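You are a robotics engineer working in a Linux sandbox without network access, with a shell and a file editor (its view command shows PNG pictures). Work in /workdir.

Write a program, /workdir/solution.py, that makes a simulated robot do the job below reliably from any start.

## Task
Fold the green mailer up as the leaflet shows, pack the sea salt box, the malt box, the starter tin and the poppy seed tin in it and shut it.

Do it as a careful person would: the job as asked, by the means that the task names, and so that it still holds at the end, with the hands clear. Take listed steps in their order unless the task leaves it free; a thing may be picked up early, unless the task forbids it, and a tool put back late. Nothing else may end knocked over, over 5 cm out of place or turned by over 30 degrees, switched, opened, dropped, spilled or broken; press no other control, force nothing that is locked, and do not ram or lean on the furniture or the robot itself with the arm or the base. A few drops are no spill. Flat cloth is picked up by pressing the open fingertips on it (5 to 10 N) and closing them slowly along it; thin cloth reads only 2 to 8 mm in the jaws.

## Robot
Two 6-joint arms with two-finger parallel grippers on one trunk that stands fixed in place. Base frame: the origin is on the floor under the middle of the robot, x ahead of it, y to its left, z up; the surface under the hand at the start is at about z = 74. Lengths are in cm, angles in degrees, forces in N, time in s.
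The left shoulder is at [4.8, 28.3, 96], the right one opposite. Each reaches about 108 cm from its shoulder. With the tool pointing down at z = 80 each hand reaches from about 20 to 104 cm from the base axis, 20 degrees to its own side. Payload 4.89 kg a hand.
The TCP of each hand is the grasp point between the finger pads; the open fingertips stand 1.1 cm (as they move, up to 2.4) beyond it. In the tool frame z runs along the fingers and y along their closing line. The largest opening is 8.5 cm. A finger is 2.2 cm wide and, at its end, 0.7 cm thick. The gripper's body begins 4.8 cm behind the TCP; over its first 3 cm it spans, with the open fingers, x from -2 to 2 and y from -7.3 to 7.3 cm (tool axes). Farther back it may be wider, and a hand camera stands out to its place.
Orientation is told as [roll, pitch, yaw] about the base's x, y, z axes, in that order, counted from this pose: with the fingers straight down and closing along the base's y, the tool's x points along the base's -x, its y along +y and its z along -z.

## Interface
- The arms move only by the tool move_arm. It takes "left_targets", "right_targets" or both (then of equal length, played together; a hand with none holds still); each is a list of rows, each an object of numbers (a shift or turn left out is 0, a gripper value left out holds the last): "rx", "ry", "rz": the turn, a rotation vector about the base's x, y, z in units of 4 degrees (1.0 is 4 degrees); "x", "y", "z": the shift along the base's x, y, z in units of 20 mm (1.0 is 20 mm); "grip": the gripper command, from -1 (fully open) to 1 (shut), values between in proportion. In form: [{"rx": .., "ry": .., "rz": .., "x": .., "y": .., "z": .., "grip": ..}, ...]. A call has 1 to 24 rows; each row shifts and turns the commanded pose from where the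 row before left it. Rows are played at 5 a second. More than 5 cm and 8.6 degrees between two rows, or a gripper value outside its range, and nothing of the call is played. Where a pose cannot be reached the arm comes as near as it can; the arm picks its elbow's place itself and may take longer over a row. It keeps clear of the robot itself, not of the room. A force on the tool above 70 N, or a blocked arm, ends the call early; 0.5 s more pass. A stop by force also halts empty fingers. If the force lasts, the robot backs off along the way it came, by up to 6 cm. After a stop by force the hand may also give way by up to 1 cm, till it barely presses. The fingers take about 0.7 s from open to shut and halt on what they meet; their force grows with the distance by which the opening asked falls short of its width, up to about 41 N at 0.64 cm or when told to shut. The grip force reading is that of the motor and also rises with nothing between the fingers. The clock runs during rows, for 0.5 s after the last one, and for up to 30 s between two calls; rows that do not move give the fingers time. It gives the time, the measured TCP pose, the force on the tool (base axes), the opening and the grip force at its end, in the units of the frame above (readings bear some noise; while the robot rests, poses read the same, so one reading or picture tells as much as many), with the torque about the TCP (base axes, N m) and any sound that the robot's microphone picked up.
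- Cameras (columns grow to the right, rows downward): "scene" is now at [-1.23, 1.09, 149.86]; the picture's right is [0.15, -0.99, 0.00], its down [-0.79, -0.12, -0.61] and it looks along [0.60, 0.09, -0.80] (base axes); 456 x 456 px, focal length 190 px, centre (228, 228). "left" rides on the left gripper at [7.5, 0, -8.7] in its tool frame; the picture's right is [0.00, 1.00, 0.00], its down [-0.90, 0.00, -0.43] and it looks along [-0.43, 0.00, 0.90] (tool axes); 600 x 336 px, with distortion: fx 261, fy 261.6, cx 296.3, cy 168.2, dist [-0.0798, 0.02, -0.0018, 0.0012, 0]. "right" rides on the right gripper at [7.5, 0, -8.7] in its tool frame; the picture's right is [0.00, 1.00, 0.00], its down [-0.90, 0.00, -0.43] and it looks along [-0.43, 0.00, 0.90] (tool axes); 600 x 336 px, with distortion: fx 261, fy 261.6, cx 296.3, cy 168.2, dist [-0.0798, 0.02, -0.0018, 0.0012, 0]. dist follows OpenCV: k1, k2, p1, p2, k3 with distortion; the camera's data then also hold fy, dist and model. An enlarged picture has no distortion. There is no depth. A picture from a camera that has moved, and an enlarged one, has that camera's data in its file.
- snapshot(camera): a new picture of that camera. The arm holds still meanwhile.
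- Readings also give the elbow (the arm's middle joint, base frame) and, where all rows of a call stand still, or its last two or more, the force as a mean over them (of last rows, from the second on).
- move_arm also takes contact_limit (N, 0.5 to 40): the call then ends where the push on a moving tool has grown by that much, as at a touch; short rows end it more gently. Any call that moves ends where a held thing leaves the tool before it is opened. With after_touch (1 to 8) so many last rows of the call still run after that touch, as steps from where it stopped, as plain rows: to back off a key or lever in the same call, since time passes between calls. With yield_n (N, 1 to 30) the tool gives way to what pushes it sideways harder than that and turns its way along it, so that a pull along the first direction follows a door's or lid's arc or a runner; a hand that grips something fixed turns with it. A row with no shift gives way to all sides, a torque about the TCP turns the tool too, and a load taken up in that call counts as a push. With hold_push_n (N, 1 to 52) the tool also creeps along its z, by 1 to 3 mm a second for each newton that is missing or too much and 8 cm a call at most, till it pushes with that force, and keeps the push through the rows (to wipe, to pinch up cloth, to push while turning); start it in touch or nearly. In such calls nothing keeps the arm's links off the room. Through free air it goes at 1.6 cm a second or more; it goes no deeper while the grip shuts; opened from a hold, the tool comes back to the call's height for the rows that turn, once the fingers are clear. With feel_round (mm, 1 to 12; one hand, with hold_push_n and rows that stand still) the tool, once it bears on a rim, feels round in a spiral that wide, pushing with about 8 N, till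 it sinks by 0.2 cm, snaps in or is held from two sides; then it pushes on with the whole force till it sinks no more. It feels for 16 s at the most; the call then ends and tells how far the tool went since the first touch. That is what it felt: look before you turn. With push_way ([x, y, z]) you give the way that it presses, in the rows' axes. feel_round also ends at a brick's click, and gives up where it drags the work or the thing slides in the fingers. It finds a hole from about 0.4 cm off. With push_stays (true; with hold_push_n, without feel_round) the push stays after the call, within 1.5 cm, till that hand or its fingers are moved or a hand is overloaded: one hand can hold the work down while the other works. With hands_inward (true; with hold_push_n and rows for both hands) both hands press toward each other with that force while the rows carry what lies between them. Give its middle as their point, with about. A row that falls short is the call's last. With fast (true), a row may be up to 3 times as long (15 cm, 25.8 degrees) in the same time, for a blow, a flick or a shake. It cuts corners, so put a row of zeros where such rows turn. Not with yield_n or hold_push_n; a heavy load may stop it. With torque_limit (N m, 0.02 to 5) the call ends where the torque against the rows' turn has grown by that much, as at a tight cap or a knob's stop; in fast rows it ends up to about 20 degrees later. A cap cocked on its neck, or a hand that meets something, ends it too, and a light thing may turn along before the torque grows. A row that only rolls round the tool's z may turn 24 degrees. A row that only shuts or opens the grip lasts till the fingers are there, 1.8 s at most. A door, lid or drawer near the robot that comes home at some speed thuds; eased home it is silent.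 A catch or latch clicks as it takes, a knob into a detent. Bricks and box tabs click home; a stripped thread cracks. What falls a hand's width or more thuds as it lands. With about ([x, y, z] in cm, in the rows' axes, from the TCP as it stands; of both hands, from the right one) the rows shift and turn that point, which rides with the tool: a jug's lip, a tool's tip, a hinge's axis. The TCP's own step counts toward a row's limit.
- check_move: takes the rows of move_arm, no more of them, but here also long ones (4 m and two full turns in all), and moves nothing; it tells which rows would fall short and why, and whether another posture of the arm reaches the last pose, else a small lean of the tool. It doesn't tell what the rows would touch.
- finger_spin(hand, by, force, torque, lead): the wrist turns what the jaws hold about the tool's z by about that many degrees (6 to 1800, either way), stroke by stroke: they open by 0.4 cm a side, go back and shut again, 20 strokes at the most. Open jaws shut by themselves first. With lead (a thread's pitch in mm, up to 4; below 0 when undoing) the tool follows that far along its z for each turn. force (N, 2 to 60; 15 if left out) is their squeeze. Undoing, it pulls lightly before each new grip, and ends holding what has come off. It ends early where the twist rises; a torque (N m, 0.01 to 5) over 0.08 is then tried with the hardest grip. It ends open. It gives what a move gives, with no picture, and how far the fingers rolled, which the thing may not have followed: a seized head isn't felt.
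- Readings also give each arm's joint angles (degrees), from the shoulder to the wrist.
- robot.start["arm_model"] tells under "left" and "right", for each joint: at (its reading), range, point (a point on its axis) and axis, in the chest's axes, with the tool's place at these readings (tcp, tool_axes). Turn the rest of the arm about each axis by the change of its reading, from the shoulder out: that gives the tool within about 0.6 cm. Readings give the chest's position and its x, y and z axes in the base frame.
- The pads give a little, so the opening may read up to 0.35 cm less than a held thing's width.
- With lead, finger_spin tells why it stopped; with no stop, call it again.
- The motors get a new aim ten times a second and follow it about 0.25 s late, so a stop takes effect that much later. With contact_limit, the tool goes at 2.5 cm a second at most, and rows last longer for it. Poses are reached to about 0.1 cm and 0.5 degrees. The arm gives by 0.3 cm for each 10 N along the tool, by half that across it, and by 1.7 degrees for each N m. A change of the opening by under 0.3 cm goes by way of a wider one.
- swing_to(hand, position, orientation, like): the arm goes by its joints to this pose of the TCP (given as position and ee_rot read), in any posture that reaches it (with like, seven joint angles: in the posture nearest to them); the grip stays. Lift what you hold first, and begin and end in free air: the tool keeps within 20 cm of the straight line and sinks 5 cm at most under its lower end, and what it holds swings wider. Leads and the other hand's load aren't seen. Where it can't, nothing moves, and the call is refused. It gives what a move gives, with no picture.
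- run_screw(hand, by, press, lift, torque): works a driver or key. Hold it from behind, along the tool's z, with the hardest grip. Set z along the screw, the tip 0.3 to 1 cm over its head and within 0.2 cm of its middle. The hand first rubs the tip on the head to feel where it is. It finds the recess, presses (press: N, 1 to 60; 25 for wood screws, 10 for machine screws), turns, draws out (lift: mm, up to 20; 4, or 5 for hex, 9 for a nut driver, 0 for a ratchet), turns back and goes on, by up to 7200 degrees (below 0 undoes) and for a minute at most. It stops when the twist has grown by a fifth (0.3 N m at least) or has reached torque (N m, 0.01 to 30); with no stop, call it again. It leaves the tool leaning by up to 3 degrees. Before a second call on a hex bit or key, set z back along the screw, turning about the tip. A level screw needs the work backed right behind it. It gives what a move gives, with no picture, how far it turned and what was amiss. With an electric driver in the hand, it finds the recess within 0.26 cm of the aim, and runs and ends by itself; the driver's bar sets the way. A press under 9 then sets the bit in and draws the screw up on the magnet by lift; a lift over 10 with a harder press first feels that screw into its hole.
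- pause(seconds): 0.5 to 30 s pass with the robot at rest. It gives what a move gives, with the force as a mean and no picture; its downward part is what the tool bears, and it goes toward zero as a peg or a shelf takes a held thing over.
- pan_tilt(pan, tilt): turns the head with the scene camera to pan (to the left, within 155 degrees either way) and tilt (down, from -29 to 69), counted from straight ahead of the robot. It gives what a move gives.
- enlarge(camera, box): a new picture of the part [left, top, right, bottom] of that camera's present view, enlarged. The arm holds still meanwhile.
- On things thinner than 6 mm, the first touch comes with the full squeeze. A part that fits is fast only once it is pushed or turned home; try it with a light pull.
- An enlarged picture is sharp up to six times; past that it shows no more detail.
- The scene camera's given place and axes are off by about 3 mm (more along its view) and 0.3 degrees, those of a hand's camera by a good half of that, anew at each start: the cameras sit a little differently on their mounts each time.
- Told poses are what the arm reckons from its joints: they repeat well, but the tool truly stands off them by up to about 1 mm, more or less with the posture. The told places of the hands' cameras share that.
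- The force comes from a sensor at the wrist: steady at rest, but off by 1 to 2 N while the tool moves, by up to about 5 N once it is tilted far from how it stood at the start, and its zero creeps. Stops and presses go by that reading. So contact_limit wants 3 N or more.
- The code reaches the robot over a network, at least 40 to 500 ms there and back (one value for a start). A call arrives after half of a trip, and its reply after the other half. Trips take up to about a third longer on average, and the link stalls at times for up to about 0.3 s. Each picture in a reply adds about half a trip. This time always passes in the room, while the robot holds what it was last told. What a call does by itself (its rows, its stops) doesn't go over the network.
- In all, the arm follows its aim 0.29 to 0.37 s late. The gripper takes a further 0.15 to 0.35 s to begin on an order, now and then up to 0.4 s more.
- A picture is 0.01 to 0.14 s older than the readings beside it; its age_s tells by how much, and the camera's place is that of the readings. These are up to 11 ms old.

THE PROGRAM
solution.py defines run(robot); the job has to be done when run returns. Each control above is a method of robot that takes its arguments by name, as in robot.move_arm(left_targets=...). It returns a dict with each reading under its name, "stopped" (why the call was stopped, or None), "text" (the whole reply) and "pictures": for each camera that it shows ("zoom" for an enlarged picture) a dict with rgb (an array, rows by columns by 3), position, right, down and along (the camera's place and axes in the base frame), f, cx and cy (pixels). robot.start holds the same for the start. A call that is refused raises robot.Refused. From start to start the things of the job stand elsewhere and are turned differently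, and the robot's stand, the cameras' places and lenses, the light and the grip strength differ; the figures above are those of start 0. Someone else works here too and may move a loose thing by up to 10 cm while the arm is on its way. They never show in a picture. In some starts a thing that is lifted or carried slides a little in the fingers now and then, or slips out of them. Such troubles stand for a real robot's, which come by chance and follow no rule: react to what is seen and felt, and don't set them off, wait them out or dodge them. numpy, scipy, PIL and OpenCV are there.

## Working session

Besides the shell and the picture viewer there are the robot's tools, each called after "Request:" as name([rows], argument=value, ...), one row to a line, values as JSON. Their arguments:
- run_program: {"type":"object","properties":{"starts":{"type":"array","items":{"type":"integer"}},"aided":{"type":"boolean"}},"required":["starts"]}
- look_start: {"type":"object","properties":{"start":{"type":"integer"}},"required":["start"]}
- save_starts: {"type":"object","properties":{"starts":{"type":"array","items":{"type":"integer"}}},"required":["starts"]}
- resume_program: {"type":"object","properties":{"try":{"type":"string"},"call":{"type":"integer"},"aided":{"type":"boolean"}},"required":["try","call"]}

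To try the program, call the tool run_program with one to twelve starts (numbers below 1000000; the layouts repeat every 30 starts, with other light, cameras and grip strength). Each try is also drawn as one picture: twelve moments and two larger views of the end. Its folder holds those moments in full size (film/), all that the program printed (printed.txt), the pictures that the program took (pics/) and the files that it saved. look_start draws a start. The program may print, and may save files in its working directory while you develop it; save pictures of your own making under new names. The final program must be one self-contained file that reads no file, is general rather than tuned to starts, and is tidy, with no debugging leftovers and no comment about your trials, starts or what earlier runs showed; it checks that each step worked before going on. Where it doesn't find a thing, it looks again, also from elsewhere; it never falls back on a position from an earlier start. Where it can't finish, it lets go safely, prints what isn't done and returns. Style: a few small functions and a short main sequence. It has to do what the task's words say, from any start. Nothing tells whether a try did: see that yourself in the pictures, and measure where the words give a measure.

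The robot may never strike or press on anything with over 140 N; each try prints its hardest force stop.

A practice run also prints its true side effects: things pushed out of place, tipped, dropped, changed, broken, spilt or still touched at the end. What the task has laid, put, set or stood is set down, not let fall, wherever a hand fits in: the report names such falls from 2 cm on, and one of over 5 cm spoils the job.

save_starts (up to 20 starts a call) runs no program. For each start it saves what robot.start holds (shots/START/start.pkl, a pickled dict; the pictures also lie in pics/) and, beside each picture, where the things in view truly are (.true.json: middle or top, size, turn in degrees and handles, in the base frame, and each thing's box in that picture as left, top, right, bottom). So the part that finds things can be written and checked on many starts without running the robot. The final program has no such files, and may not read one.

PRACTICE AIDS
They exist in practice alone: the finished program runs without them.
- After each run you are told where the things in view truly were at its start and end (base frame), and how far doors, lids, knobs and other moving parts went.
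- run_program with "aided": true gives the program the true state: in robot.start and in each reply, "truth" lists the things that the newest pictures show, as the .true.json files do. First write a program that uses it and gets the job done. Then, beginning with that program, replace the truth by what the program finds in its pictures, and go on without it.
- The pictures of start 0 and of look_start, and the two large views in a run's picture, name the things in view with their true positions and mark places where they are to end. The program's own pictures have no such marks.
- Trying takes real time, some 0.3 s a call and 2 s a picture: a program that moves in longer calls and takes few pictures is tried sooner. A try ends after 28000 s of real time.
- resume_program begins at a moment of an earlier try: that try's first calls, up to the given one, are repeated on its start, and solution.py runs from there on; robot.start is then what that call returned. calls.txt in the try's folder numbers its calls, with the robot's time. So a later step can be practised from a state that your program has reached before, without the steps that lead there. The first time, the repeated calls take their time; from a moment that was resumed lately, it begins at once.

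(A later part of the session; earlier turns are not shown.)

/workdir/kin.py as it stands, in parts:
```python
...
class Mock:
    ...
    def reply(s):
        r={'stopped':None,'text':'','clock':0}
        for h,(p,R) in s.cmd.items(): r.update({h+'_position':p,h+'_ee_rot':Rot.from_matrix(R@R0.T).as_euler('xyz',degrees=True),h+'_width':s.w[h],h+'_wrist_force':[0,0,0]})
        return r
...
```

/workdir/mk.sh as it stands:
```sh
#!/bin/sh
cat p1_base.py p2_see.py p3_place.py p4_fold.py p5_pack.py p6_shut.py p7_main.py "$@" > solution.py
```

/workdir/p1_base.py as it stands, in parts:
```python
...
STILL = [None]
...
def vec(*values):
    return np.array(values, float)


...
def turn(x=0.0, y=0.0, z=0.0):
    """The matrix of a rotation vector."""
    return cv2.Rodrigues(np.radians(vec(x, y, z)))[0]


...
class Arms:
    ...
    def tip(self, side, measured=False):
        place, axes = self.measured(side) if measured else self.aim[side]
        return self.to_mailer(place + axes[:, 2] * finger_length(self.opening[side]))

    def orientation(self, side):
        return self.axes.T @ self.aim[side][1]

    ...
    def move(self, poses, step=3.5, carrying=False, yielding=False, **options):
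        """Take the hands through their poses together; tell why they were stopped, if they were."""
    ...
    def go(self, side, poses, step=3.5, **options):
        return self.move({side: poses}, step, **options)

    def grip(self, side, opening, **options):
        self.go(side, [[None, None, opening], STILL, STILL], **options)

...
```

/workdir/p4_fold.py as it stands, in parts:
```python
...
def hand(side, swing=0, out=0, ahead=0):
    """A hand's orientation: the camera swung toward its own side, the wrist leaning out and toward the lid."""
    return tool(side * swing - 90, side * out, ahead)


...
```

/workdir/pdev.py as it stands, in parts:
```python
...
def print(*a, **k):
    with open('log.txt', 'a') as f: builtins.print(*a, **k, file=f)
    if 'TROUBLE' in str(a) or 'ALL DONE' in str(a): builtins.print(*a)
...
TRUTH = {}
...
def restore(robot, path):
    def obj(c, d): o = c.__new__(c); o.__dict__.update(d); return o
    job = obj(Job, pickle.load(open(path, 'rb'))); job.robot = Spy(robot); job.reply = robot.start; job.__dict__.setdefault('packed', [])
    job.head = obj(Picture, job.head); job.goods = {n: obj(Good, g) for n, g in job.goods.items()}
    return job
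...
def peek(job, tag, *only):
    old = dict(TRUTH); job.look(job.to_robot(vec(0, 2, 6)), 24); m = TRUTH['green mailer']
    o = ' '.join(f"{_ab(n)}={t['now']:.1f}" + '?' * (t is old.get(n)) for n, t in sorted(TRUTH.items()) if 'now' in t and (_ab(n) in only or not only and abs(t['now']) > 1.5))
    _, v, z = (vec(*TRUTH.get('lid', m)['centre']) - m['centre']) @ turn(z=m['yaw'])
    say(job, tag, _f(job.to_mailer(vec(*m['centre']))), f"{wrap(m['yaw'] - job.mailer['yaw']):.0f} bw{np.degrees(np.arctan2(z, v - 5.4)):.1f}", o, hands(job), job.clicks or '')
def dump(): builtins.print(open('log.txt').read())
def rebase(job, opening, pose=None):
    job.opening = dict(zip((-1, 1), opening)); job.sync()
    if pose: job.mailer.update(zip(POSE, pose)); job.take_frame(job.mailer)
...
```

Request:
run_program(starts=[37,131,162,198,219,250,281,312], aided=true)

```text
start 37: the program ran to its end; ended at 724 s after 325 calls; force stops 0; side effects: none; picture: runs/092_start37/film.png
truly, at the start (base frame, cm): green mailer middle [78.5, 11.4, 74.1], turned -117.0 degrees; sea salt box middle [91.3, 43.8, 74.9], turned -17.0 degrees; green mailer inside top [78.8, 11.3, 74.3], turned -117.0 degrees; malt box middle [67.2, -19.8, 74.9], turned 90.0 degrees; starter tin middle [76.7, 36.1, 74.9], turned -172.0 degrees; poppy seed tin middle [76.6, -14.9, 74.9], turned 115.0 degrees; green mailer right inner wall middle [69.9, -5.7, 74.1], turned to 0.0 degrees (shut 90.0, open 0.0); green mailer left front ear middle [76.1, 25.3, 74.1], turned to -0.0 degrees (shut 90.0, open 0.0); green mailer right wall top middle [71.4, -2.7, 74.1], turned to 0.0 degrees (shut 90.0, open 0.0); green mailer right front ear middle [66.0, 5.0, 74.1], turned to -0.0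 degrees (shut 90.0, open 0.0); blue handle middle [70.9, 56.0, 77.0], turned 0.0 degrees; green mailer front wall middle [70.9, 15.2, 74.1], turned to 0.0 degrees (shut 90.0, open 0.0); green mailer right outer wall middle [72.9, 0.3, 74.1], turned to -0.0 degrees (shut 90.0, open 0.0); red handle middle [80.9, 55.0, 77.0], turned 0.0 degrees; green mailer left outer wall middle [84.0, 22.5, 74.1], turned to -0.0 degrees (shut 90.0, open 0.0); green mailer left wall top middle [85.5, 25.6, 74.1], turned to 0.0 degrees (shut 90.0, open 0.0)
truly, at the end (base frame, cm): green mailer middle [73.6, -0.1, 74.1], turned -96.0 degrees; sea salt box middle [73.8, 3.0, 75.2], turned -6.0 degrees; green mailer inside top [74.0, -0.1, 74.3], turned -96.0 degrees; malt box middle [73.5, -3.0, 75.2], turned -6.0 degrees; starter tin middle [73.6, 3.3, 77.1], turned 178.0 degrees; green mailer left wall top middle [74.5, 8.9, 80.2], turned to 93.9 degrees (shut 90.0, open 0.0); green mailer right wall top middle [72.7, -9.0, 80.3], turned to 81.1 degrees (shut 90.0, open 0.0); green mailer left front ear middle [71.2, 9.2, 77.3], turned to 89.4 degrees (shut 90.0, open 0.0); green mailer right front ear middle [69.4, -8.7, 77.3], turned to 89.4 degrees (shut 90.0, open 0.0); green mailer left outer wall middle [74.5, 9.3, 77.2], turned to 89.6 degrees (shut 90.0, open 0.0); green mailer right outer wall middle [72.6, -9.4, 77.2], turned to 89.6 degrees (shut 90.0, open 0.0); green mailer left inner wall middle [74.4, 8.5, 77.2], turned to 85.4 degrees (shut 90.0, open 0.0); green mailer left lid wing middle [74.5, 8.1, 77.8], turned to 89.0 degrees (shut 90.0, open 0.0); green mailer right inner wall middle [72.7, -8.7, 77.4], turned to 98.1 degrees (shut 90.0, open 0.0); green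 mailer right lid wing middle [72.9, -7.7, 77.8], turned to 103.2 degrees (shut 90.0, open 0.0); green mailer lid middle [73.6, -0.1, 80.0], turned to 91.3 degrees (shut 90.0, open 0.0)
truly, parts that move: green mailer right inner wall turns from 90 (shut) to 0 (open) degrees: 0 at the start, 0 to 100 on the way, 98.1 at the end; green mailer left front ear turns from 90 (shut) to 0 (open) degrees: -0 at the start, -0 to 168.8 on the way, 89.4 at the end; green mailer right wall top turns from 90 (shut) to 0 (open) degrees: 0 at the start, -0.5 to 99.1 on the way, 81.1 at the end; green mailer right front ear turns from 90 (shut) to 0 (open) degrees: -0 at the start, -0 to 166.1 on the way, 89.4 at the end; green mailer front wall turns from 90 (shut) to 0 (open) degrees: 0 at the start, -2.7 to 89.8 on the way, 84.7 at the end; green mailer right outer wall turns from 90 (shut) to 0 (open) degrees: -0 at the start, -0 to 90.3 on the way, 89.6 at the end; green mailer left outer wall turns from 90 (shut) to 0 (open) degrees: -0 at the start, -0 to 90.4 on the way, 89.6 at the end; green mailer left wall top turns from 90 (shut) to 0 (open) degrees: 0 at the start, 0 to 99.3 on the way, 93.9 at the end
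ALL DONE err [0.14 -0.00] 0.4 | BW=91 FW=85 LBE=90 LFE=89 LIW=85 LLW=89 LOW=90 LWT=94 LID=91 RBE=90 RFE=89 RIW=98 RLW=103 ROW=90 RWT=81 TF=88

start 131: the program ran to its end; ended at 621 s after 296 calls; force stops 0; side effects: none; picture: runs/092_start131/film.png
truly, at the start (base frame, cm): green mailer middle [74.5, -0.6, 74.1], turned -119.0 degrees; sea salt box middle [86.3, 24.2, 74.9], turned 169.0 degrees; green mailer inside top [74.9, -0.8, 74.3], turned -119.0 degrees; malt box middle [75.7, -31.4, 74.9], turned 50.0 degrees; starter tin middle [70.1, 34.3, 74.9], turned 122.0 degrees; poppy seed tin middle [84.4, -28.8, 74.9], turned -99.0 degrees; green mailer right inner wall middle [65.3, -17.3, 74.1], turned to 0.0 degrees (shut 90.0, open 0.0); green mailer right wall top middle [66.9, -14.4, 74.1], turned to 0.0 degrees (shut 90.0, open 0.0); green mailer right front ear middle [61.8, -6.5, 74.1], turned to -0.0 degrees (shut 90.0, open 0.0); green mailer right outer wall middle [68.6, -11.5, 74.1], turned to -0.0 degrees (shut 90.0, open 0.0); green mailer right back ear middle [76.3, -14.5, 74.1], turned to 0.0 degrees (shut 90.0, open 0.0); green mailer front wall middle [67.1, 3.5, 74.1], turned to 0.0 degrees (shut 90.0, open 0.0); green mailer right lid wing middle [84.2, -17.8, 74.1], turned to 0.0 degrees (shut 90.0, open 0.0); green mailer back wall middle [82.0, -4.7, 74.1], turned to -0.0 degrees (shut 90.0, open 0.0); green mailer left front ear middle [72.7, 13.4, 74.1], turned to -0.0 degrees (shut 90.0, open 0.0); blue handle middle [70.9, 46.0, 77.0], turned 0.0 degrees
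truly, at the end (base frame, cm): green mailer middle [73.3, -0.8, 74.1], turned -97.0 degrees; sea salt box middle [73.9, 2.0, 75.2], turned 173.0 degrees; green mailer inside top [73.7, -0.9, 74.3], turned -97.0 degrees; malt box middle [73.3, -3.9, 75.2], turned -4.0 degrees; starter tin middle [74.0, 2.4, 77.1], turned 115.0 degrees; poppy seed tin middle [73.1, -4.2, 77.1], turned -110.0 degrees; green mailer left wall top middle [74.4, 8.1, 80.3], turned to 80.8 degrees (shut 90.0, open 0.0); green mailer right wall top middle [72.2, -9.8, 80.3], turned to 80.8 degrees (shut 90.0, open 0.0); green mailer left front ear middle [71.0, 8.5, 77.3], turned to 89.8 degrees (shut 90.0, open 0.0); green mailer right front ear middle [68.9, -9.3, 77.3], turned to 89.8 degrees (shut 90.0, open 0.0); green mailer left outer wall middle [74.4, 8.5, 77.2], turned to 89.6 degrees (shut 90.0, open 0.0); blue handle middle [70.9, 46.0, 77.0], turned 0.0 degrees; green mailer right outer wall middle [72.2, -10.1, 77.2], turned to 89.6 degrees (shut 90.0, open 0.0); green mailer left inner wall middle [74.4, 7.8, 77.4], turned to 98.5 degrees (shut 90.0, open 0.0); green mailer left lid wing middle [74.4, 7.4, 77.8], turned to 89.0 degrees (shut 90.0, open 0.0); green mailer right inner wall middle [72.3, -9.4, 77.4], turned to 98.4 degrees (shut 90.0, open 0.0)
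truly, parts that move: green mailer right inner wall turns from 90 (shut) to 0 (open) degrees: 0 at the start, 0 to 109.1 on the way, 98.4 at the end; green mailer right wall top turns from 90 (shut) to 0 (open) degrees: 0 at the start, 0 to 98 on the way, 80.8 at the end; green mailer right front ear turns from 90 (shut) to 0 (open) degrees: -0 at the start, -0 to 165.7 on the way, 89.8 at the end; green mailer right outer wall turns from 90 (shut) to 0 (open) degrees: -0 at the start, -0 to 89.9 on the way, 89.6 at the end; green mailer right back ear turns from 90 (shut) to 0 (open) degrees: 0 at the start, -71.6 to 156.7 on the way, 89.5 at the end; green mailer front wall turns from 90 (shut) to 0 (open) degrees: 0 at the start, -3.1 to 89.9 on the way, 82.7 at the end; green mailer right lid wing turns from 90 (shut) to 0 (open) degrees: 0 at the start, 0 to 172 on the way, 103.3 at the end; green mailer back wall turns from 90 (shut) to 0 (open) degrees: -0 at the start, -0.4 to 161.2 on the way, 91.3 at the end
ALL DONE err [0.08 0.11] -0.2 | BW=91 FW=83 LBE=90 LFE=90 LIW=98 LLW=89 LOW=90 LWT=81 LID=91 RBE=90 RFE=90 RIW=98 RLW=103 ROW=90 RWT=81 TF=88

start 162: the program ran to its end; ended at 363 s after 195 calls; force stops 0; side effects: none; picture: runs/092_start162/film.png
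truly, at the start (base frame, cm): green mailer middle [75.8, -6.8, 74.1], turned -73.0 degrees; sea salt box middle [90.3, 31.8, 74.9], turned -17.0 degrees; green mailer inside top [76.2, -6.7, 74.3], turned -73.0 degrees; malt box middle [93.1, -22.8, 74.9], turned -101.0 degrees; starter tin middle [86.2, 21.4, 74.9], turned 146.0 degrees; poppy seed tin middle [104.4, -22.3, 74.9], turned 45.0 degrees; green mailer right front ear middle [71.3, -20.1, 74.1], turned to -0.0 degrees (shut 90.0, open 0.0); blue handle middle [75.9, 41.0, 77.0], turned 0.0 degrees; green mailer front wall middle [67.8, -9.3, 74.1], turned to 0.0 degrees (shut 90.0, open 0.0); yellow handle middle [74.9, 49.5, 77.0], turned 0.0 degrees; green mailer right wall top middle [80.6, -21.8, 74.1], turned to 0.0 degrees (shut 90.0, open 0.0); green mailer right inner wall middle [81.6, -25.0, 74.1], turned to 0.0 degrees (shut 90.0, open 0.0); green mailer left inner wall middle [70.1, 11.5, 74.1], turned to 0.0 degrees (shut 90.0, open 0.0); green mailer right outer wall middle [79.6, -18.6, 74.1], turned to -0.0 degrees (shut 90.0, open 0.0); red handle middle [85.9, 40.0, 77.0], turned 0.0 degrees; green mailer left wall top middle [71.1, 8.3, 74.1], turned to 0.0 degrees (shut 90.0, open 0.0)
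truly, at the end (base frame, cm): green mailer middle [79.2, -4.4, 74.1], turned -91.0 degrees; sea salt box middle [90.3, 31.8, 74.9], turned -17.0 degrees; green mailer inside top [79.6, -4.4, 74.3], turned -91.0 degrees; malt box middle [89.5, -31.4, 74.9], turned -180.0 degrees; starter tin middle [86.2, 21.4, 74.9], turned 146.0 degrees; poppy seed tin middle [104.4, -22.3, 74.9], turned 45.0 degrees; green mailer right lid wing middle [85.2, -14.9, 85.5], turned to 1.2 degrees (shut 90.0, open 0.0); green mailer tuck flap middle [86.0, -4.5, 93.4], turned to 1.1 degrees (shut 90.0, open 0.0); green mailer left lid wing middle [85.7, 5.9, 85.5], turned to 0.0 degrees (shut 90.0, open 0.0); green mailer lid middle [85.5, -4.5, 85.5], turned to 0.5 degrees (shut 90.0, open 0.0); green mailer left front ear middle [74.0, 4.8, 77.9], turned to 87.0 degrees (shut 90.0, open 0.0); green mailer right front ear middle [73.6, -13.4, 77.9], turned to 86.5 degrees (shut 90.0, open 0.0); green mailer front wall middle [71.9, -4.2, 76.5], turned to 50.7 degrees (shut 90.0, open 0.0); green mailer right back ear middle [82.3, -13.8, 77.2], turned to 81.3 degrees (shut 90.0, open 0.0); green mailer right wall top middle [78.9, -20.2, 74.2], turned to 1.0 degrees (shut 90.0, open 0.0); green mailer right inner wall middle [78.8, -23.5, 74.4], turned to 1.1 degrees (shut 90.0, open 0.0)
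truly, parts that move: green mailer right front ear turns from 90 (shut) to 0 (open) degrees: -0 at the start, -0 to 167 on the way, 86.5 at the end; green mailer front wall turns from 90 (shut) to 0 (open) degrees: 0 at the start, -2.9 to 89.9 on the way, 50.7 at the end; green mailer right wall top turns from 90 (shut) to 0 (open) degrees: 0 at the start, -0.1 to 1.1 on the way, 1 at the end; green mailer right inner wall turns from 90 (shut) to 0 (open) degrees: 0 at the start, -0.1 to 1.4 on the way, 1.1 at the end; green mailer left inner wall turns from 90 (shut) to 0 (open) degrees: 0 at the start, 0 to 0.7 on the way, 0.6 at the end; green mailer right outer wall turns from 90 (shut) to 0 (open) degrees: -0 at the start, -0 to 1.2 on the way, 0.5 at the end; green mailer left wall top turns from 90 (shut) to 0 (open) degrees: 0 at the start, -0.6 to 0.1 on the way, -0.4 at the end; green mailer back wall turns from 90 (shut) to 0 (open) degrees: -0 at the start, -0.3 to 160.1 on the way, 85.5 at the end
356s #191 TROUBLE the right wall did not come up l[-4.8 -5.6 3.9] F[-0 1 3] w0.3 r[9.1 -0.1 11.4] F[1 -1 1] w0.0

start 198: the program ran to its end; ended at 678 s after 322 calls; force stops 0; side effects: none; picture: runs/092_start198/film.png
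truly, at the start (base frame, cm): green mailer middle [76.7, 4.2, 74.1], turned -57.0 degrees; sea salt box middle [72.7, 32.6, 74.9], turned 118.0 degrees; green mailer inside top [77.0, 4.4, 74.3], turned -57.0 degrees; malt box middle [67.8, -14.6, 74.9], turned 101.0 degrees; starter tin middle [77.6, 42.6, 74.9], turned -97.0 degrees; poppy seed tin middle [74.8, -26.5, 74.9], turned 162.0 degrees; blue handle middle [70.9, 51.0, 77.0], turned 0.0 degrees; green mailer right front ear middle [76.0, -9.9, 74.1], turned to -0.0 degrees (shut 90.0, open 0.0); yellow handle middle [69.9, 59.5, 77.0], turned 0.0 degrees; red handle middle [80.9, 50.0, 77.0], turned 0.0 degrees; green mailer front wall middle [69.6, -0.5, 74.1], turned to 0.0 degrees (shut 90.0, open 0.0); green mailer right outer wall middle [83.5, -6.1, 74.1], turned to -0.0 degrees (shut 90.0, open 0.0); green mailer right wall top middle [85.4, -9.0, 74.1], turned to 0.0 degrees (shut 90.0, open 0.0); green handle middle [79.9, 58.5, 77.0], turned 0.0 degrees; green mailer right inner wall middle [87.2, -11.7, 74.1], turned to 0.0 degrees (shut 90.0, open 0.0); green mailer left inner wall middle [66.1, 20.1, 74.1], turned to 0.0 degrees (shut 90.0, open 0.0)
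truly, at the end (base frame, cm): green mailer middle [73.3, 4.0, 74.1], turned -99.0 degrees; sea salt box middle [74.1, 6.8, 75.2], turned 170.0 degrees; green mailer inside top [73.7, 4.0, 74.3], turned -99.0 degrees; malt box middle [73.2, 1.1, 75.2], turned 172.0 degrees; starter tin middle [74.0, 7.5, 77.1], turned -151.0 degrees; green mailer left wall top middle [74.8, 12.9, 80.3], turned to 80.8 degrees (shut 90.0, open 0.0); green mailer right wall top middle [71.9, -4.9, 80.3], turned to 81.8 degrees (shut 90.0, open 0.0); green mailer left front ear middle [71.4, 13.5, 77.3], turned to 89.4 degrees (shut 90.0, open 0.0); green mailer right front ear middle [68.5, -4.3, 77.3], turned to 89.5 degrees (shut 90.0, open 0.0); blue handle middle [70.9, 51.0, 77.0], turned 0.0 degrees; green mailer left outer wall middle [74.8, 13.3, 77.2], turned to 89.6 degrees (shut 90.0, open 0.0); green mailer right outer wall middle [71.8, -5.2, 77.2], turned to 89.6 degrees (shut 90.0, open 0.0); green mailer left inner wall middle [74.7, 12.6, 77.4], turned to 98.4 degrees (shut 90.0, open 0.0); green mailer right inner wall middle [71.9, -4.5, 77.4], turned to 97.5 degrees (shut 90.0, open 0.0); green mailer left lid wing middle [74.8, 12.1, 77.8], turned to 89.0 degrees (shut 90.0, open 0.0); green mailer right lid wing middle [72.2, -3.6, 77.8], turned to 103.2 degrees (shut 90.0, open 0.0)
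truly, parts that move: green mailer right front ear turns from 90 (shut) to 0 (open) degrees: -0 at the start, -0 to 166.8 on the way, 89.5 at the end; green mailer front wall turns from 90 (shut) to 0 (open) degrees: 0 at the start, -3 to 89.8 on the way, 82.9 at the end; green mailer right outer wall turns from 90 (shut) to 0 (open) degrees: -0 at the start, -0 to 90.3 on the way, 89.6 at the end; green mailer right wall top turns from 90 (shut) to 0 (open) degrees: 0 at the start, -0.5 to 99 on the way, 81.8 at the end; green mailer right inner wall turns from 90 (shut) to 0 (open) degrees: 0 at the start, 0 to 99.3 on the way, 97.5 at the end; green mailer left inner wall turns from 90 (shut) to 0 (open) degrees: 0 at the start, 0 to 110 on the way, 98.4 at the end; green mailer left wall top turns from 90 (shut) to 0 (open) degrees: 0 at the start, 0 to 98.7 on the way, 80.8 at the end; green mailer left outer wall turns from 90 (shut) to 0 (open) degrees: -0 at the start, -0 to 90.1 on the way, 89.6 at the end
ALL DONE err [0.07 0.11] 0.2 | BW=91 FW=83 LBE=90 LFE=89 LIW=98 LLW=89 LOW=90 LWT=81 LID=91 RBE=90 RFE=90 RIW=98 RLW=103 ROW=90 RWT=82 TF=88

start 219: the program ran to its end; ended at 603 s after 330 calls; force stops 0; side effects: none; picture: runs/092_start219/film.png
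truly, at the start (base frame, cm): green mailer middle [72.9, 5.7, 74.1], turned -61.0 degrees; sea salt box middle [90.5, 36.5, 74.9], turned -110.0 degrees; green mailer inside top [73.3, 5.9, 74.3], turned -61.0 degrees; malt box middle [90.0, -38.2, 74.9], turned -147.0 degrees; starter tin middle [72.8, 36.9, 74.9], turned 60.0 degrees; poppy seed tin middle [75.4, -20.0, 74.9], turned -71.0 degrees; blue handle middle [70.9, 46.0, 77.0], turned 0.0 degrees; green mailer left inner wall middle [63.7, 22.4, 74.1], turned to 0.0 degrees (shut 90.0, open 0.0); green mailer right front ear middle [71.1, -8.3, 74.1], turned to -0.0 degrees (shut 90.0, open 0.0); green mailer left wall top middle [65.3, 19.5, 74.1], turned to 0.0 degrees (shut 90.0, open 0.0); green mailer left back ear middle [74.7, 19.7, 74.1], turned to 0.0 degrees (shut 90.0, open 0.0); red handle middle [80.9, 45.0, 77.0], turned 0.0 degrees; green mailer left outer wall middle [66.9, 16.5, 74.1], turned to -0.0 degrees (shut 90.0, open 0.0); green mailer left lid wing middle [82.6, 22.9, 74.1], turned to 0.0 degrees (shut 90.0, open 0.0); green mailer right inner wall middle [82.2, -11.0, 74.1], turned to 0.0 degrees (shut 90.0, open 0.0); green mailer right wall top middle [80.6, -8.1, 74.1], turned to 0.0 degrees (shut 90.0, open 0.0)
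truly, at the end (base frame, cm): green mailer middle [73.5, 1.8, 74.1], turned -98.0 degrees; sea salt box middle [74.0, 5.0, 75.2], turned 173.0 degrees; green mailer inside top [73.9, 1.8, 74.3], turned -98.0 degrees; malt box middle [73.4, -1.1, 75.2], turned 173.0 degrees; starter tin middle [74.0, 5.3, 77.1], turned -3.0 degrees; poppy seed tin middle [73.3, -1.5, 77.1], turned -72.0 degrees; blue handle middle [70.9, 46.0, 77.0], turned 0.0 degrees; green mailer right wall top middle [72.2, -7.1, 80.3], turned to 81.2 degrees (shut 90.0, open 0.0); green mailer left wall top middle [74.7, 10.8, 80.2], turned to 90.8 degrees (shut 90.0, open 0.0); green mailer left front ear middle [71.4, 11.2, 77.3], turned to 89.4 degrees (shut 90.0, open 0.0); green mailer right front ear middle [68.9, -6.6, 77.3], turned to 89.4 degrees (shut 90.0, open 0.0); red handle middle [80.9, 45.0, 77.0], turned 0.0 degrees; green mailer right outer wall middle [72.2, -7.4, 77.2], turned to 89.6 degrees (shut 90.0, open 0.0); green mailer left outer wall middle [74.8, 11.1, 77.2], turned to 89.5 degrees (shut 90.0, open 0.0); green mailer right inner wall middle [72.3, -6.7, 77.4], turned to 98.1 degrees (shut 90.0, open 0.0); green mailer left inner wall middle [74.7, 10.4, 77.2], turned to 88.5 degrees (shut 90.0, open 0.0)
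truly, parts that move: green mailer left inner wall turns from 90 (shut) to 0 (open) degrees: 0 at the start, 0 to 100.7 on the way, 88.5 at the end; green mailer right front ear turns from 90 (shut) to 0 (open) degrees: -0 at the start, -0 to 168 on the way, 89.4 at the end; green mailer left wall top turns from 90 (shut) to 0 (open) degrees: 0 at the start, 0 to 98.5 on the way, 90.8 at the end; green mailer left back ear turns from 90 (shut) to 0 (open) degrees: 0 at the start, -61.3 to 156.9 on the way, 89.5 at the end; green mailer left outer wall turns from 90 (shut) to 0 (open) degrees: -0 at the start, -0 to 89.9 on the way, 89.5 at the end; green mailer left lid wing turns from 90 (shut) to 0 (open) degrees: 0 at the start, 0 to 156.8 on the way, 89 at the end; green mailer right inner wall turns from 90 (shut) to 0 (open) degrees: 0 at the start, 0 to 105.9 on the way, 98.1 at the end; green mailer right wall top turns from 90 (shut) to 0 (open) degrees: 0 at the start, -0.5 to 94.6 on the way, 81.2 at the end
ALL DONE err [-0.08 0.01] 0.0 | BW=91 FW=84 LBE=90 LFE=89 LIW=88 LLW=89 LOW=90 LWT=91 LID=91 RBE=90 RFE=89 RIW=98 RLW=103 ROW=90 RWT=81 TF=88

start 250: the program ran to its end; ended at 740 s after 313 calls; force stops 0; side effects: none; picture: runs/092_start250/film.png
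truly, at the start (base frame, cm): green mailer middle [85.6, 6.6, 74.1], turned 125.0 degrees; sea salt box middle [93.9, 28.1, 74.9], turned 15.0 degrees; green mailer inside top [85.3, 6.4, 74.3], turned 125.0 degrees; malt box middle [96.2, -38.6, 74.9], turned -29.0 degrees; starter tin middle [76.7, 33.5, 74.9], turned -53.0 degrees; poppy seed tin middle [82.2, -42.7, 74.9], turned -77.0 degrees; green mailer tuck flap middle [65.5, -7.7, 74.1], turned to -0.0 degrees (shut 90.0, open 0.0); green mailer right lid wing middle [65.9, 5.4, 74.1], turned to 0.0 degrees (shut 90.0, open 0.0); green mailer left lid wing middle [78.0, -11.6, 74.1], turned to 0.0 degrees (shut 90.0, open 0.0); green mailer right inner wall middle [74.5, 22.2, 74.1], turned to 0.0 degrees (shut 90.0, open 0.0); green mailer right back ear middle [72.2, 11.0, 74.1], turned to 0.0 degrees (shut 90.0, open 0.0); green mailer lid middle [72.0, -3.1, 74.1], turned to -0.0 degrees (shut 90.0, open 0.0); green mailer right wall top middle [76.5, 19.5, 74.1], turned to 0.0 degrees (shut 90.0, open 0.0); green mailer right outer wall middle [78.4, 16.7, 74.1], turned to -0.0 degrees (shut 90.0, open 0.0); green mailer left back ear middle [85.4, -7.5, 74.1], turned to 0.0 degrees (shut 90.0, open 0.0); green mailer back wall middle [78.7, 1.7, 74.1], turned to -0.0 degrees (shut 90.0, open 0.0)
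truly, at the end (base frame, cm): green mailer middle [78.3, -1.3, 74.1], turned -96.0 degrees; sea salt box middle [79.0, 1.6, 75.2], turned -6.0 degrees; green mailer inside top [78.7, -1.4, 74.3], turned -96.0 degrees; malt box middle [78.3, -4.1, 75.2], turned -6.0 degrees; starter tin middle [79.0, 2.0, 77.1], turned -115.0 degrees; blue handle middle [75.9, 41.0, 77.0], turned 0.0 degrees; green mailer left wall top middle [79.3, 7.7, 80.3], turned to 81.5 degrees (shut 90.0, open 0.0); green mailer right wall top middle [77.4, -10.3, 80.3], turned to 80.8 degrees (shut 90.0, open 0.0); red handle middle [85.9, 40.0, 77.0], turned 0.0 degrees; green mailer right front ear middle [74.0, -9.9, 77.3], turned to 89.7 degrees (shut 90.0, open 0.0); green mailer left front ear middle [75.9, 8.0, 77.3], turned to 89.7 degrees (shut 90.0, open 0.0); green mailer left outer wall middle [79.3, 8.0, 77.2], turned to 89.6 degrees (shut 90.0, open 0.0); green mailer right outer wall middle [77.3, -10.6, 77.2], turned to 89.6 degrees (shut 90.0, open 0.0); green mailer left inner wall middle [79.2, 7.3, 77.4], turned to 97.7 degrees (shut 90.0, open 0.0); green mailer right inner wall middle [77.4, -9.9, 77.4], turned to 98.4 degrees (shut 90.0, open 0.0); green mailer left lid wing middle [79.3, 6.9, 77.8], turned to 89.0 degrees (shut 90.0, open 0.0)
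truly, parts that move: green mailer tuck flap turns from 90 (shut) to 0 (open) degrees: -0 at the start, -0 to 112.9 on the way, 88.1 at the end; green mailer right lid wing turns from 90 (shut) to 0 (open) degrees: 0 at the start, 0 to 172 on the way, 103.2 at the end; green mailer left lid wing turns from 90 (shut) to 0 (open) degrees: 0 at the start, 0 to 157.7 on the way, 89 at the end; green mailer right inner wall turns from 90 (shut) to 0 (open) degrees: 0 at the start, 0 to 109.1 on the way, 98.4 at the end; green mailer right back ear turns from 90 (shut) to 0 (open) degrees: 0 at the start, -70.9 to 159.6 on the way, 89.5 at the end; green mailer lid turns from 90 (shut) to 0 (open) degrees: -0 at the start, -4.2 to 91.3 on the way, 91.3 at the end; green mailer right wall top turns from 90 (shut) to 0 (open) degrees: 0 at the start, 0 to 97.8 on the way, 80.8 at the end; green mailer right outer wall turns from 90 (shut) to 0 (open) degrees: -0 at the start, -0.2 to 90.3 on the way, 89.6 at the end
ALL DONE err [-0.01 0.04] -0.6 | BW=91 FW=83 LBE=90 LFE=90 LIW=98 LLW=89 LOW=90 LWT=82 LID=91 RBE=90 RFE=90 RIW=98 RLW=103 ROW=90 RWT=81 TF=88

start 281: the program ran to its end; ended at 579 s after 287 calls; force stops 0; side effects: none; picture: runs/092_start281/film.png
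truly, at the start (base frame, cm): green mailer middle [74.5, -0.6, 74.1], turned -119.0 degrees; sea salt box middle [86.3, 24.2, 74.9], turned 169.0 degrees; green mailer inside top [74.9, -0.8, 74.3], turned -119.0 degrees; malt box middle [75.7, -31.4, 74.9], turned 50.0 degrees; starter tin middle [70.1, 34.3, 74.9], turned 122.0 degrees; poppy seed tin middle [84.4, -28.8, 74.9], turned -99.0 degrees; green mailer right inner wall middle [65.3, -17.3, 74.1], turned to 0.0 degrees (shut 90.0, open 0.0); green mailer right back ear middle [76.3, -14.5, 74.1], turned to 0.0 degrees (shut 90.0, open 0.0); green mailer right wall top middle [66.9, -14.4, 74.1], turned to 0.0 degrees (shut 90.0, open 0.0); green mailer right lid wing middle [84.2, -17.8, 74.1], turned to 0.0 degrees (shut 90.0, open 0.0); green mailer left front ear middle [72.7, 13.4, 74.1], turned to -0.0 degrees (shut 90.0, open 0.0); green mailer front wall middle [67.1, 3.5, 74.1], turned to 0.0 degrees (shut 90.0, open 0.0); green mailer right outer wall middle [68.6, -11.5, 74.1], turned to -0.0 degrees (shut 90.0, open 0.0); blue t-shirt middle [74.7, -63.5, 76.2], its own corners (two of the hem, then the upper outer ends) [[79.8, -61.2, 74.3], [74.3, -64.1, 74.2], [71.5, -57.3, 74.1], [79.1, -75.0, 74.1]], the middle of its top edge [70.2, -67.0, 74.2], 22% lying open; green mailer right front ear middle [61.8, -6.5, 74.1], turned to -0.0 degrees (shut 90.0, open 0.0); green mailer left outer wall middle [80.5, 10.3, 74.1], turned to -0.0 degrees (shut 90.0, open 0.0)
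truly, at the end (base frame, cm): green mailer middle [73.4, -0.8, 74.1], turned -96.0 degrees; sea salt box middle [73.8, 2.0, 75.2], turned 175.0 degrees; green mailer inside top [73.8, -0.8, 74.3], turned -96.0 degrees; malt box middle [73.2, -3.7, 75.2], turned -4.0 degrees; starter tin middle [73.8, 2.4, 77.1], turned 112.0 degrees; poppy seed tin middle [73.0, -4.2, 77.1], turned -102.0 degrees; green mailer left wall top middle [74.3, 8.2, 80.3], turned to 80.8 degrees (shut 90.0, open 0.0); green mailer right wall top middle [72.5, -9.7, 80.3], turned to 81.9 degrees (shut 90.0, open 0.0); green mailer left front ear middle [70.9, 8.5, 77.3], turned to 89.6 degrees (shut 90.0, open 0.0); green mailer right front ear middle [69.2, -9.4, 77.3], turned to 89.7 degrees (shut 90.0, open 0.0); green mailer left outer wall middle [74.4, 8.5, 77.2], turned to 89.6 degrees (shut 90.0, open 0.0); blue handle middle [70.9, 46.0, 77.0], turned 0.0 degrees; green mailer right outer wall middle [72.5, -10.1, 77.2], turned to 89.6 degrees (shut 90.0, open 0.0); green mailer left inner wall middle [74.3, 7.8, 77.4], turned to 98.5 degrees (shut 90.0, open 0.0); green mailer left lid wing middle [74.3, 7.4, 77.8], turned to 89.0 degrees (shut 90.0, open 0.0); green mailer right inner wall middle [72.6, -9.4, 77.3], turned to 97.4 degrees (shut 90.0, open 0.0)
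truly, parts that move: green mailer right inner wall turns from 90 (shut) to 0 (open) degrees: 0 at the start, 0 to 108.9 on the way, 97.4 at the end; green mailer right back ear turns from 90 (shut) to 0 (open) degrees: 0 at the start, -71 to 159 on the way, 89.5 at the end; green mailer right wall top turns from 90 (shut) to 0 (open) degrees: 0 at the start, 0 to 99.1 on the way, 81.9 at the end; green mailer right lid wing turns from 90 (shut) to 0 (open) degrees: 0 at the start, 0 to 172 on the way, 103.2 at the end; green mailer left front ear turns from 90 (shut) to 0 (open) degrees: -0 at the start, -0 to 167.5 on the way, 89.6 at the end; green mailer front wall turns from 90 (shut) to 0 (open) degrees: 0 at the start, -2.8 to 90 on the way, 82.8 at the end; green mailer right outer wall turns from 90 (shut) to 0 (open) degrees: -0 at the start, -0 to 90.2 on the way, 89.6 at the end; green mailer right front ear turns from 90 (shut) to 0 (open) degrees: -0 at the start, -0 to 166.4 on the way, 89.7 at the end
ALL DONE err [0.06 0.12] -0.3 | BW=91 FW=83 LBE=90 LFE=90 LIW=98 LLW=89 LOW=90 LWT=81 LID=91 RBE=90 RFE=90 RIW=97 RLW=103 ROW=90 RWT=82 TF=88

start 312: the program ran to its end; ended at 622 s after 399 calls; force stops 0; side effects: none; picture: runs/092_start312/film.png
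truly, at the start (base frame, cm): green mailer middle [75.8, -6.8, 74.1], turned -73.0 degrees; sea salt box middle [90.3, 31.8, 74.9], turned -17.0 degrees; green mailer inside top [76.2, -6.7, 74.3], turned -73.0 degrees; malt box middle [93.1, -22.8, 74.9], turned -101.0 degrees; starter tin middle [86.2, 21.4, 74.9], turned 146.0 degrees; poppy seed tin middle [104.4, -22.3, 74.9], turned 45.0 degrees; green mailer right front ear middle [71.3, -20.1, 74.1], turned to -0.0 degrees (shut 90.0, open 0.0); green mailer left inner wall middle [70.1, 11.5, 74.1], turned to 0.0 degrees (shut 90.0, open 0.0); green mailer front wall middle [67.8, -9.3, 74.1], turned to 0.0 degrees (shut 90.0, open 0.0); green mailer left wall top middle [71.1, 8.3, 74.1], turned to 0.0 degrees (shut 90.0, open 0.0); green mailer right wall top middle [80.6, -21.8, 74.1], turned to 0.0 degrees (shut 90.0, open 0.0); green mailer right outer wall middle [79.6, -18.6, 74.1], turned to -0.0 degrees (shut 90.0, open 0.0); green mailer right inner wall middle [81.6, -25.0, 74.1], turned to 0.0 degrees (shut 90.0, open 0.0); green mailer left outer wall middle [72.1, 5.1, 74.1], turned to -0.0 degrees (shut 90.0, open 0.0); green mailer left front ear middle [64.5, 1.6, 74.1], turned to -0.0 degrees (shut 90.0, open 0.0); blue handle middle [75.9, 41.0, 77.0], turned 0.0 degrees
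truly, at the end (base frame, cm): green mailer middle [78.7, -2.1, 74.1], turned -96.0 degrees; sea salt box middle [79.3, 1.1, 75.2], turned -5.0 degrees; green mailer inside top [79.1, -2.1, 74.3], turned -96.0 degrees; malt box middle [78.1, -4.8, 75.2], turned 176.0 degrees; starter tin middle [79.0, 1.2, 77.1], turned 150.0 degrees; blue handle middle [75.9, 41.0, 77.0], turned 0.0 degrees; green mailer left wall top middle [79.6, 6.9, 80.3], turned to 81.0 degrees (shut 90.0, open 0.0); green mailer right wall top middle [77.8, -11.1, 80.3], turned to 81.1 degrees (shut 90.0, open 0.0); green mailer left front ear middle [76.2, 7.2, 77.3], turned to 89.5 degrees (shut 90.0, open 0.0); green mailer right front ear middle [74.5, -10.7, 77.3], turned to 89.5 degrees (shut 90.0, open 0.0); red handle middle [85.9, 40.0, 77.0], turned 0.0 degrees; green mailer left outer wall middle [79.6, 7.2, 77.2], turned to 89.6 degrees (shut 90.0, open 0.0); green mailer right outer wall middle [77.8, -11.4, 77.2], turned to 89.6 degrees (shut 90.0, open 0.0); green mailer left inner wall middle [79.5, 6.5, 77.4], turned to 98.3 degrees (shut 90.0, open 0.0); green mailer right inner wall middle [77.9, -10.7, 77.4], turned to 98.2 degrees (shut 90.0, open 0.0); green mailer left lid wing middle [79.6, 6.1, 77.8], turned to 89.0 degrees (shut 90.0, open 0.0)
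truly, parts that move: green mailer right front ear turns from 90 (shut) to 0 (open) degrees: -0 at the start, -0 to 166.7 on the way, 89.5 at the end; green mailer left inner wall turns from 90 (shut) to 0 (open) degrees: 0 at the start, 0 to 109.7 on the way, 98.3 at the end; green mailer front wall turns from 90 (shut) to 0 (open) degrees: 0 at the start, -3 to 89.9 on the way, 82.9 at the end; green mailer left wall top turns from 90 (shut) to 0 (open) degrees: 0 at the start, -0.6 to 99 on the way, 81 at the end; green mailer right wall top turns from 90 (shut) to 0 (open) degrees: 0 at the start, 0 to 98 on the way, 81.1 at the end; green mailer right outer wall turns from 90 (shut) to 0 (open) degrees: -0 at the start, -0 to 90.3 on the way, 89.6 at the end; green mailer right inner wall turns from 90 (shut) to 0 (open) degrees: 0 at the start, 0 to 109.9 on the way, 98.2 at the end; green mailer left outer wall turns from 90 (shut) to 0 (open) degrees: -0 at the start, -0 to 90.3 on the way, 89.6 at the end
ALL DONE err [0.00 0.07] -0.0 | BW=91 FW=83 LBE=90 LFE=90 LIW=98 LLW=89 LOW=90 LWT=81 LID=91 RBE=90 RFE=90 RIW=98 RLW=103 ROW=90 RWT=81 TF=88
```

```bash
cd /workdir; cat runs/092_start162/log.txt | cut -c1-220; sed -n 180,195p runs/092_start162/calls.txt; grep -c . runs/092_start312/log.txt; grep -E "slide_blank|pick_up" runs/092_start312/log.txt | cut -c1-200
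```

```text
22s #11 calibrate edge [64.70 0.38] corr [0.14 0.06 0.00]
22s #11 SAVED calibrate
38s #24 choose_goal [71.7 -4.0 -89.6] from [75.8 -6.9 -72.6] err [0.09 -0.03] 0.4 | malt[93 -23]m0.08 e[0.0 -0.1] star[87 21]m0.13 e[0.5 -0.1] sea [85 31]m0.27 e[-5.8 -0.4]! popp[105 -22]m0.29 e[0.2 -0.2]
55s #35 pick_up [-10.4 8.0 3.8] w3.81 malt[93 -23]m0.06 e[-0.0 -0.1]
65s #39 put_down True [27.6 17.6 0.6]
108s #68 slide_blank [-14 -6 14 6] from [75.8 -6.9 -72.6] to [75.8 -4.3 -89.6] l[-15.3 -3.5 0.2] F[0 1 1] w0.0 r[16.0 11.7 -0.0] F[-0 -0 0] w0.0 None
143s #90 slide_blank [-14 6 14 6] from [75.8 -5.0 -89.6] to [71.7 -4.0 -89.6] l[-15.7 7.6 0.1] F[-1 -0 -0] w0.0 r[15.6 7.6 0.0] F[-0 -0 0] w0.0 None
172s #110 place_blank [71.6 -4.7 -89.7] err [0.06 -0.06] 0.3 | 
172s #110 SAVED place_blank
187s #117 observe [71.8 -4.4 -88.9] e[0.0 0.1]0
   stop: stopped in row 2 (left hand): the held thing left the tool
202s #124 observe [71.7 -4.5 -88.4] e[0.1 0.1]-0 back=46/46
   stop: stopped in row 2 (left hand): the held thing left the tool
243s #142 observe [71.5 -4.4 -88.9] e[0.0 0.0]0 back=94/93
243s #142 SAVED fold_back_wall
272s #154 observe [76.5 -4.5 -88.5] e[0.1 -0.1]-0 front=89/90
272s #155 observe [76.6 -4.5 -88.5] e[0.1 -0.0]1
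272s #155 SAVED fold_front_wall
284s #160 observe [76.6 -4.6 -88.7] e[0.2 -0.0]0 back=80/80 LBE=100/83
296s #165 observe [76.6 -4.5 -88.7] e[0.1 0.1]0 back=81/81 LFE=80/87
310s #172 observe [76.6 -4.5 -88.8] e[0.1 -0.0]0
310s #172 SAVED hand-1
324s #177 observe [76.7 -4.4 -88.7] e[0.0 -0.0]0 back=79/79 RBE=81/82
335s #182 observe [76.7 -4.4 -88.7] e[0.0 0.1]0 back=82/81 RFE=104/87
335s #183 observe [76.7 -4.4 -88.8] e[0.0 0.1]0 back=82/81
356s #191 observe [76.8 -4.4 -88.9] e[0.1 0.1]0 back=87/86 RO=1/1
356s #191 TROUBLE the right wall did not come up l[-4.8 -5.6 3.9] F[-0 1 3] w0.3 r[9.1 -0.1 11.4] F[1 -1 1] w0.0
err [0.11 0.11] 0.1 | BW=86 FW=89 LBE=82 LFE=87 RBE=81 RFE=86
180 333.6 s move_arm
181 335.0 s move_arm
182 335.2 s enlarge
183 335.7 s enlarge
184 339.5 s move_arm
185 342.6 s move_arm
186 345.2 s move_arm
187 346.9 s move_arm
188 349.1 s move_arm
189 350.7 s move_arm
190 355.6 s move_arm
191 355.8 s enlarge
192 356.3 s enlarge
193 358.2 s move_arm
194 361.0 s move_arm
195 363.2 s move_arm
69
38s #28 pick_up None w6.00 malt[93 -23]m0.08 e[3.5 7.9]
60s #41 slide_blank [-14 -6 14 6] from [75.8 -6.8 -72.7] to [75.8 -4.2 -90.0] l[-13.4 -3.6 0.2] F[0 0 -0] w0.0 r[17.9 11.7 0.1] F[-0 -0 -0] w0.0 None
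82s #54 slide_blank [-14 6 14 6] from [75.8 -4.9 -90.1] to [71.8 -2.0 -90.0] l[-15.6 7.7 0.2] F[0 0 -0] w0.0 r[15.7 7.6 0.1] F[-1 -1 -0] w0.0 None
100s #68 pick_up [-95.0 8.0 4.9] w4.83 star[86 21]m0.11 e[0.1 -0.1]
388s #211 pick_up [-108.4 8.0 3.8] w3.84 sea [90 32]m0.06 e[-0.1 -0.2]
426s #236 pick_up [-12.2 8.0 3.8] w3.81 malt[90 -30]m0.06 e[0.1 0.4]
462s #260 pick_up [-95.4 8.0 4.9] w4.88 star[89 21]m0.09 e[0.1 -0.1]
502s #341 pick_up [-95.4 28.0 4.9] w4.88 popp[105 -22]m0.17 e[1.2 -0.2]
530s #360 pick_up [-85.4 8.0 4.9] w4.83 popp[89 -26]m0.11 e[0.6 0.0]
```

```bash
cd /workdir && ls runs/092_start162/film; ls runs/092_start162/pics | grep png | tail -4; cat > main.py <<'EOF'
def run(robot):
    job = restore(robot, '/workdir/runs/092_start162/job_hand-1.pkl')
    rebase(job, (0, 0))
    job.mailer.update({('back ear', 1): 82, ('front ear', 1): 87, 'back': 86})
    side = 1
    peek(job, 'before', 'ROW', 'FW')
    point, axes = job.tip(-side), job.orientation(-side)
    tipping, edge = turn(y=-7 * side), vec((-9.5 if job.mailer.get(('outer', -side)) else -22) * side, 0, 0)
    job.move({-side: [[edge + tipping @ (point - edge), tipping @ axes]],
              side: [[vec(25.5 * side, 0, 6), hand(side, 0, 45), 0]]}, 1.5)
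    peek(job, 'tipped', 'ROW', 'FW'); print(TRUTH['right inner wall']['centre'], TRUTH.get('left inner wall', {}).get('centre'))
    job.go(side, [vec(24.5 * side, 0, 1), vec(20.5 * side, 0, 1)], 1.5)
    peek(job, 'under', 'ROW', 'FW'); print(TRUTH['right inner wall']['centre'], TRUTH.get('left inner wall', {}).get('centre'))
    dump()
EOF
./mk.sh pdev.py main.py
```

```text
00_0s.png
01_22s.png
02_44s.png
03_68s.png
04_85s.png
05_112s.png
06_134s.png
07_172s.png
08_207s.png
09_257s.png
10_303s.png
11_363s.png
217_zoom.png
218_zoom.png
227_zoom.png
228_zoom.png
```

Request:
resume_program(try="092_start162", call=186, aided=true)

```text
start 162: the program ran to its end; ended at 350 s after 5 calls; force stops 0; side effects: kit box front is still touched; kit box right inner is still touched; picture: runs/093_start162/film.png
truly, at the start (base frame, cm): green mailer middle [75.8, -6.8, 74.1], turned -73.0 degrees; sea salt box middle [90.3, 31.8, 74.9], turned -17.0 degrees; green mailer inside top [76.2, -6.7, 74.3], turned -73.0 degrees; malt box middle [93.1, -22.8, 74.9], turned -101.0 degrees; starter tin middle [86.2, 21.4, 74.9], turned 146.0 degrees; poppy seed tin middle [104.4, -22.3, 74.9], turned 45.0 degrees; green mailer right front ear middle [71.3, -20.1, 74.1], turned to -0.0 degrees (shut 90.0, open 0.0); blue handle middle [75.9, 41.0, 77.0], turned 0.0 degrees; green mailer front wall middle [67.8, -9.3, 74.1], turned to 0.0 degrees (shut 90.0, open 0.0); yellow handle middle [74.9, 49.5, 77.0], turned 0.0 degrees; green mailer right wall top middle [80.6, -21.8, 74.1], turned to 0.0 degrees (shut 90.0, open 0.0); green mailer right inner wall middle [81.6, -25.0, 74.1], turned to 0.0 degrees (shut 90.0, open 0.0); green mailer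 left inner wall middle [70.1, 11.5, 74.1], turned to 0.0 degrees (shut 90.0, open 0.0); green mailer right outer wall middle [79.6, -18.6, 74.1], turned to -0.0 degrees (shut 90.0, open 0.0); red handle middle [85.9, 40.0, 77.0], turned 0.0 degrees; green mailer left wall top middle [71.1, 8.3, 74.1], turned to 0.0 degrees (shut 90.0, open 0.0)
truly, at the end (base frame, cm): green mailer middle [76.4, -3.1, 75.2], turned -89.0 degrees; sea salt box middle [90.3, 31.8, 74.9], turned -17.0 degrees; green mailer inside top [76.8, -3.1, 75.3], turned -89.0 degrees; malt box middle [89.5, -31.4, 74.9], turned -180.0 degrees; starter tin middle [86.2, 21.4, 74.9], turned 146.0 degrees; poppy seed tin middle [104.4, -22.3, 74.9], turned 45.0 degrees; green mailer right inner wall middle [76.8, -22.2, 75.2], turned to 1.7 degrees (shut 90.0, open 0.0); green mailer left front ear middle [73.3, 5.8, 79.1], turned to 87.1 degrees (shut 90.0, open 0.0); green mailer front wall middle [71.1, -3.3, 79.0], turned to 81.2 degrees (shut 90.0, open 0.0); green mailer right wall top middle [76.7, -18.9, 75.0], turned to 1.3 degrees (shut 90.0, open 0.0); green mailer left back ear middle [79.9, 6.2, 77.9], turned to 82.6 degrees (shut 90.0, open 0.0); green mailer left outer wall middle [76.2, 9.3, 75.5], turned to 0.9 degrees (shut 90.0, open 0.0); green mailer right outer wall middle [76.7, -15.5, 75.0], turned to 1.2 degrees (shut 90.0, open 0.0); green mailer back wall middle [82.4, -3.1, 77.4], turned to 86.8 degrees (shut 90.0, open 0.0); green mailer left wall top middle [76.1, 12.6, 75.6], turned to -0.4 degrees (shut 90.0, open 0.0); green mailer left lid wing middle [83.9, 7.2, 85.7], turned to 0.0 degrees (shut 90.0, open 0.0)
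truly, parts that move: green mailer right front ear turns from 90 (shut) to 0 (open) degrees: -0 at the start, -0 to 167 on the way, 86.7 at the end; green mailer front wall turns from 90 (shut) to 0 (open) degrees: 0 at the start, -2.9 to 89.9 on the way, 81.2 at the end; green mailer right wall top turns from 90 (shut) to 0 (open) degrees: 0 at the start, -0.1 to 1.3 on the way, 1.3 at the end; green mailer right inner wall turns from 90 (shut) to 0 (open) degrees: 0 at the start, -0.1 to 1.7 on the way, 1.7 at the end; green mailer left inner wall turns from 90 (shut) to 0 (open) degrees: 0 at the start, 0 to 0.7 on the way, 0.6 at the end; green mailer right outer wall turns from 90 (shut) to 0 (open) degrees: -0 at the start, -0 to 1.2 on the way, 1.2 at the end; green mailer left wall top turns from 90 (shut) to 0 (open) degrees: 0 at the start, -0.6 to 0.1 on the way, -0.4 at the end; green mailer back wall turns from 90 (shut) to 0 (open) degrees: -0 at the start, -0.3 to 160.1 on the way, 86.8 at the end
0s #1 before [-0.1 0.0 0.2] -0 bw91.0 FW=89.5 l[-4.9 -5.4 3.7] F[-1 1 2] w0.3 r[22.0 0.1 9.0] F[1 -1 1] w0.0 
347s #3 tipped [-0.7 -0.2 1.2] -0 bw75.4 FW=78.8 l[-5.4 -5.4 5.8] F[1 2 0] w0.3 r[25.5 -0.0 6.0] F[-0 -1 0] w0.0 
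[76.8, -22.9, 75.2] None
350s #5 under [-1.4 -0.2 1.2] -0 bw75.5 FW=81.1 ROW=1.2 l[-5.9 -5.4 5.7] F[-10 -1 -0] w0.3 r[20.9 0.1 1.1] F[13 -0 1] w0.0 
[76.8, -22.2, 75.2] None
```

```bash
cd /workdir && cat > main.py <<'EOF'
def run(robot):
    job = restore(robot, '/workdir/runs/092_start162/job_hand-1.pkl')
    rebase(job, (0, 0))
    job.mailer.update({('back ear', 1): 82, ('front ear', 1): 87, 'back': 86})
    side = 1
    job.go(side, [vec(27, 0, 8)])
    def tip(tag, angle=7, at=-22):
        point, axes = job.tip(-side), job.orientation(-side)
        tipping, edge = turn(y=-angle * side), vec(at * side, 0, 0)
        job.move({-side: [[edge + tipping @ (point - edge), tipping @ axes], STILL]}, 1.5)
        TRUTH.pop('right inner wall', None); TRUTH.pop('left inner wall', None)
        peek(job, tag, 'ROW', 'FW'); print('   ', TRUTH.get('right inner wall', {}).get('centre'), TRUTH.get('left inner wall', {}).get('centre'), job.reply['left_gripper_force'], job.reply['left_moment'])
        job.go(-side, [[point, axes]], 0.7)
    tip('first'); tip('second'); tip('third', 14, -14)
    job.grip(-side, 1.2); job.grip(-side, 0)
    tip('repinched'); tip('again')
    dump()
EOF
./mk.sh pdev.py main.py
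```

```text
(no output)
```

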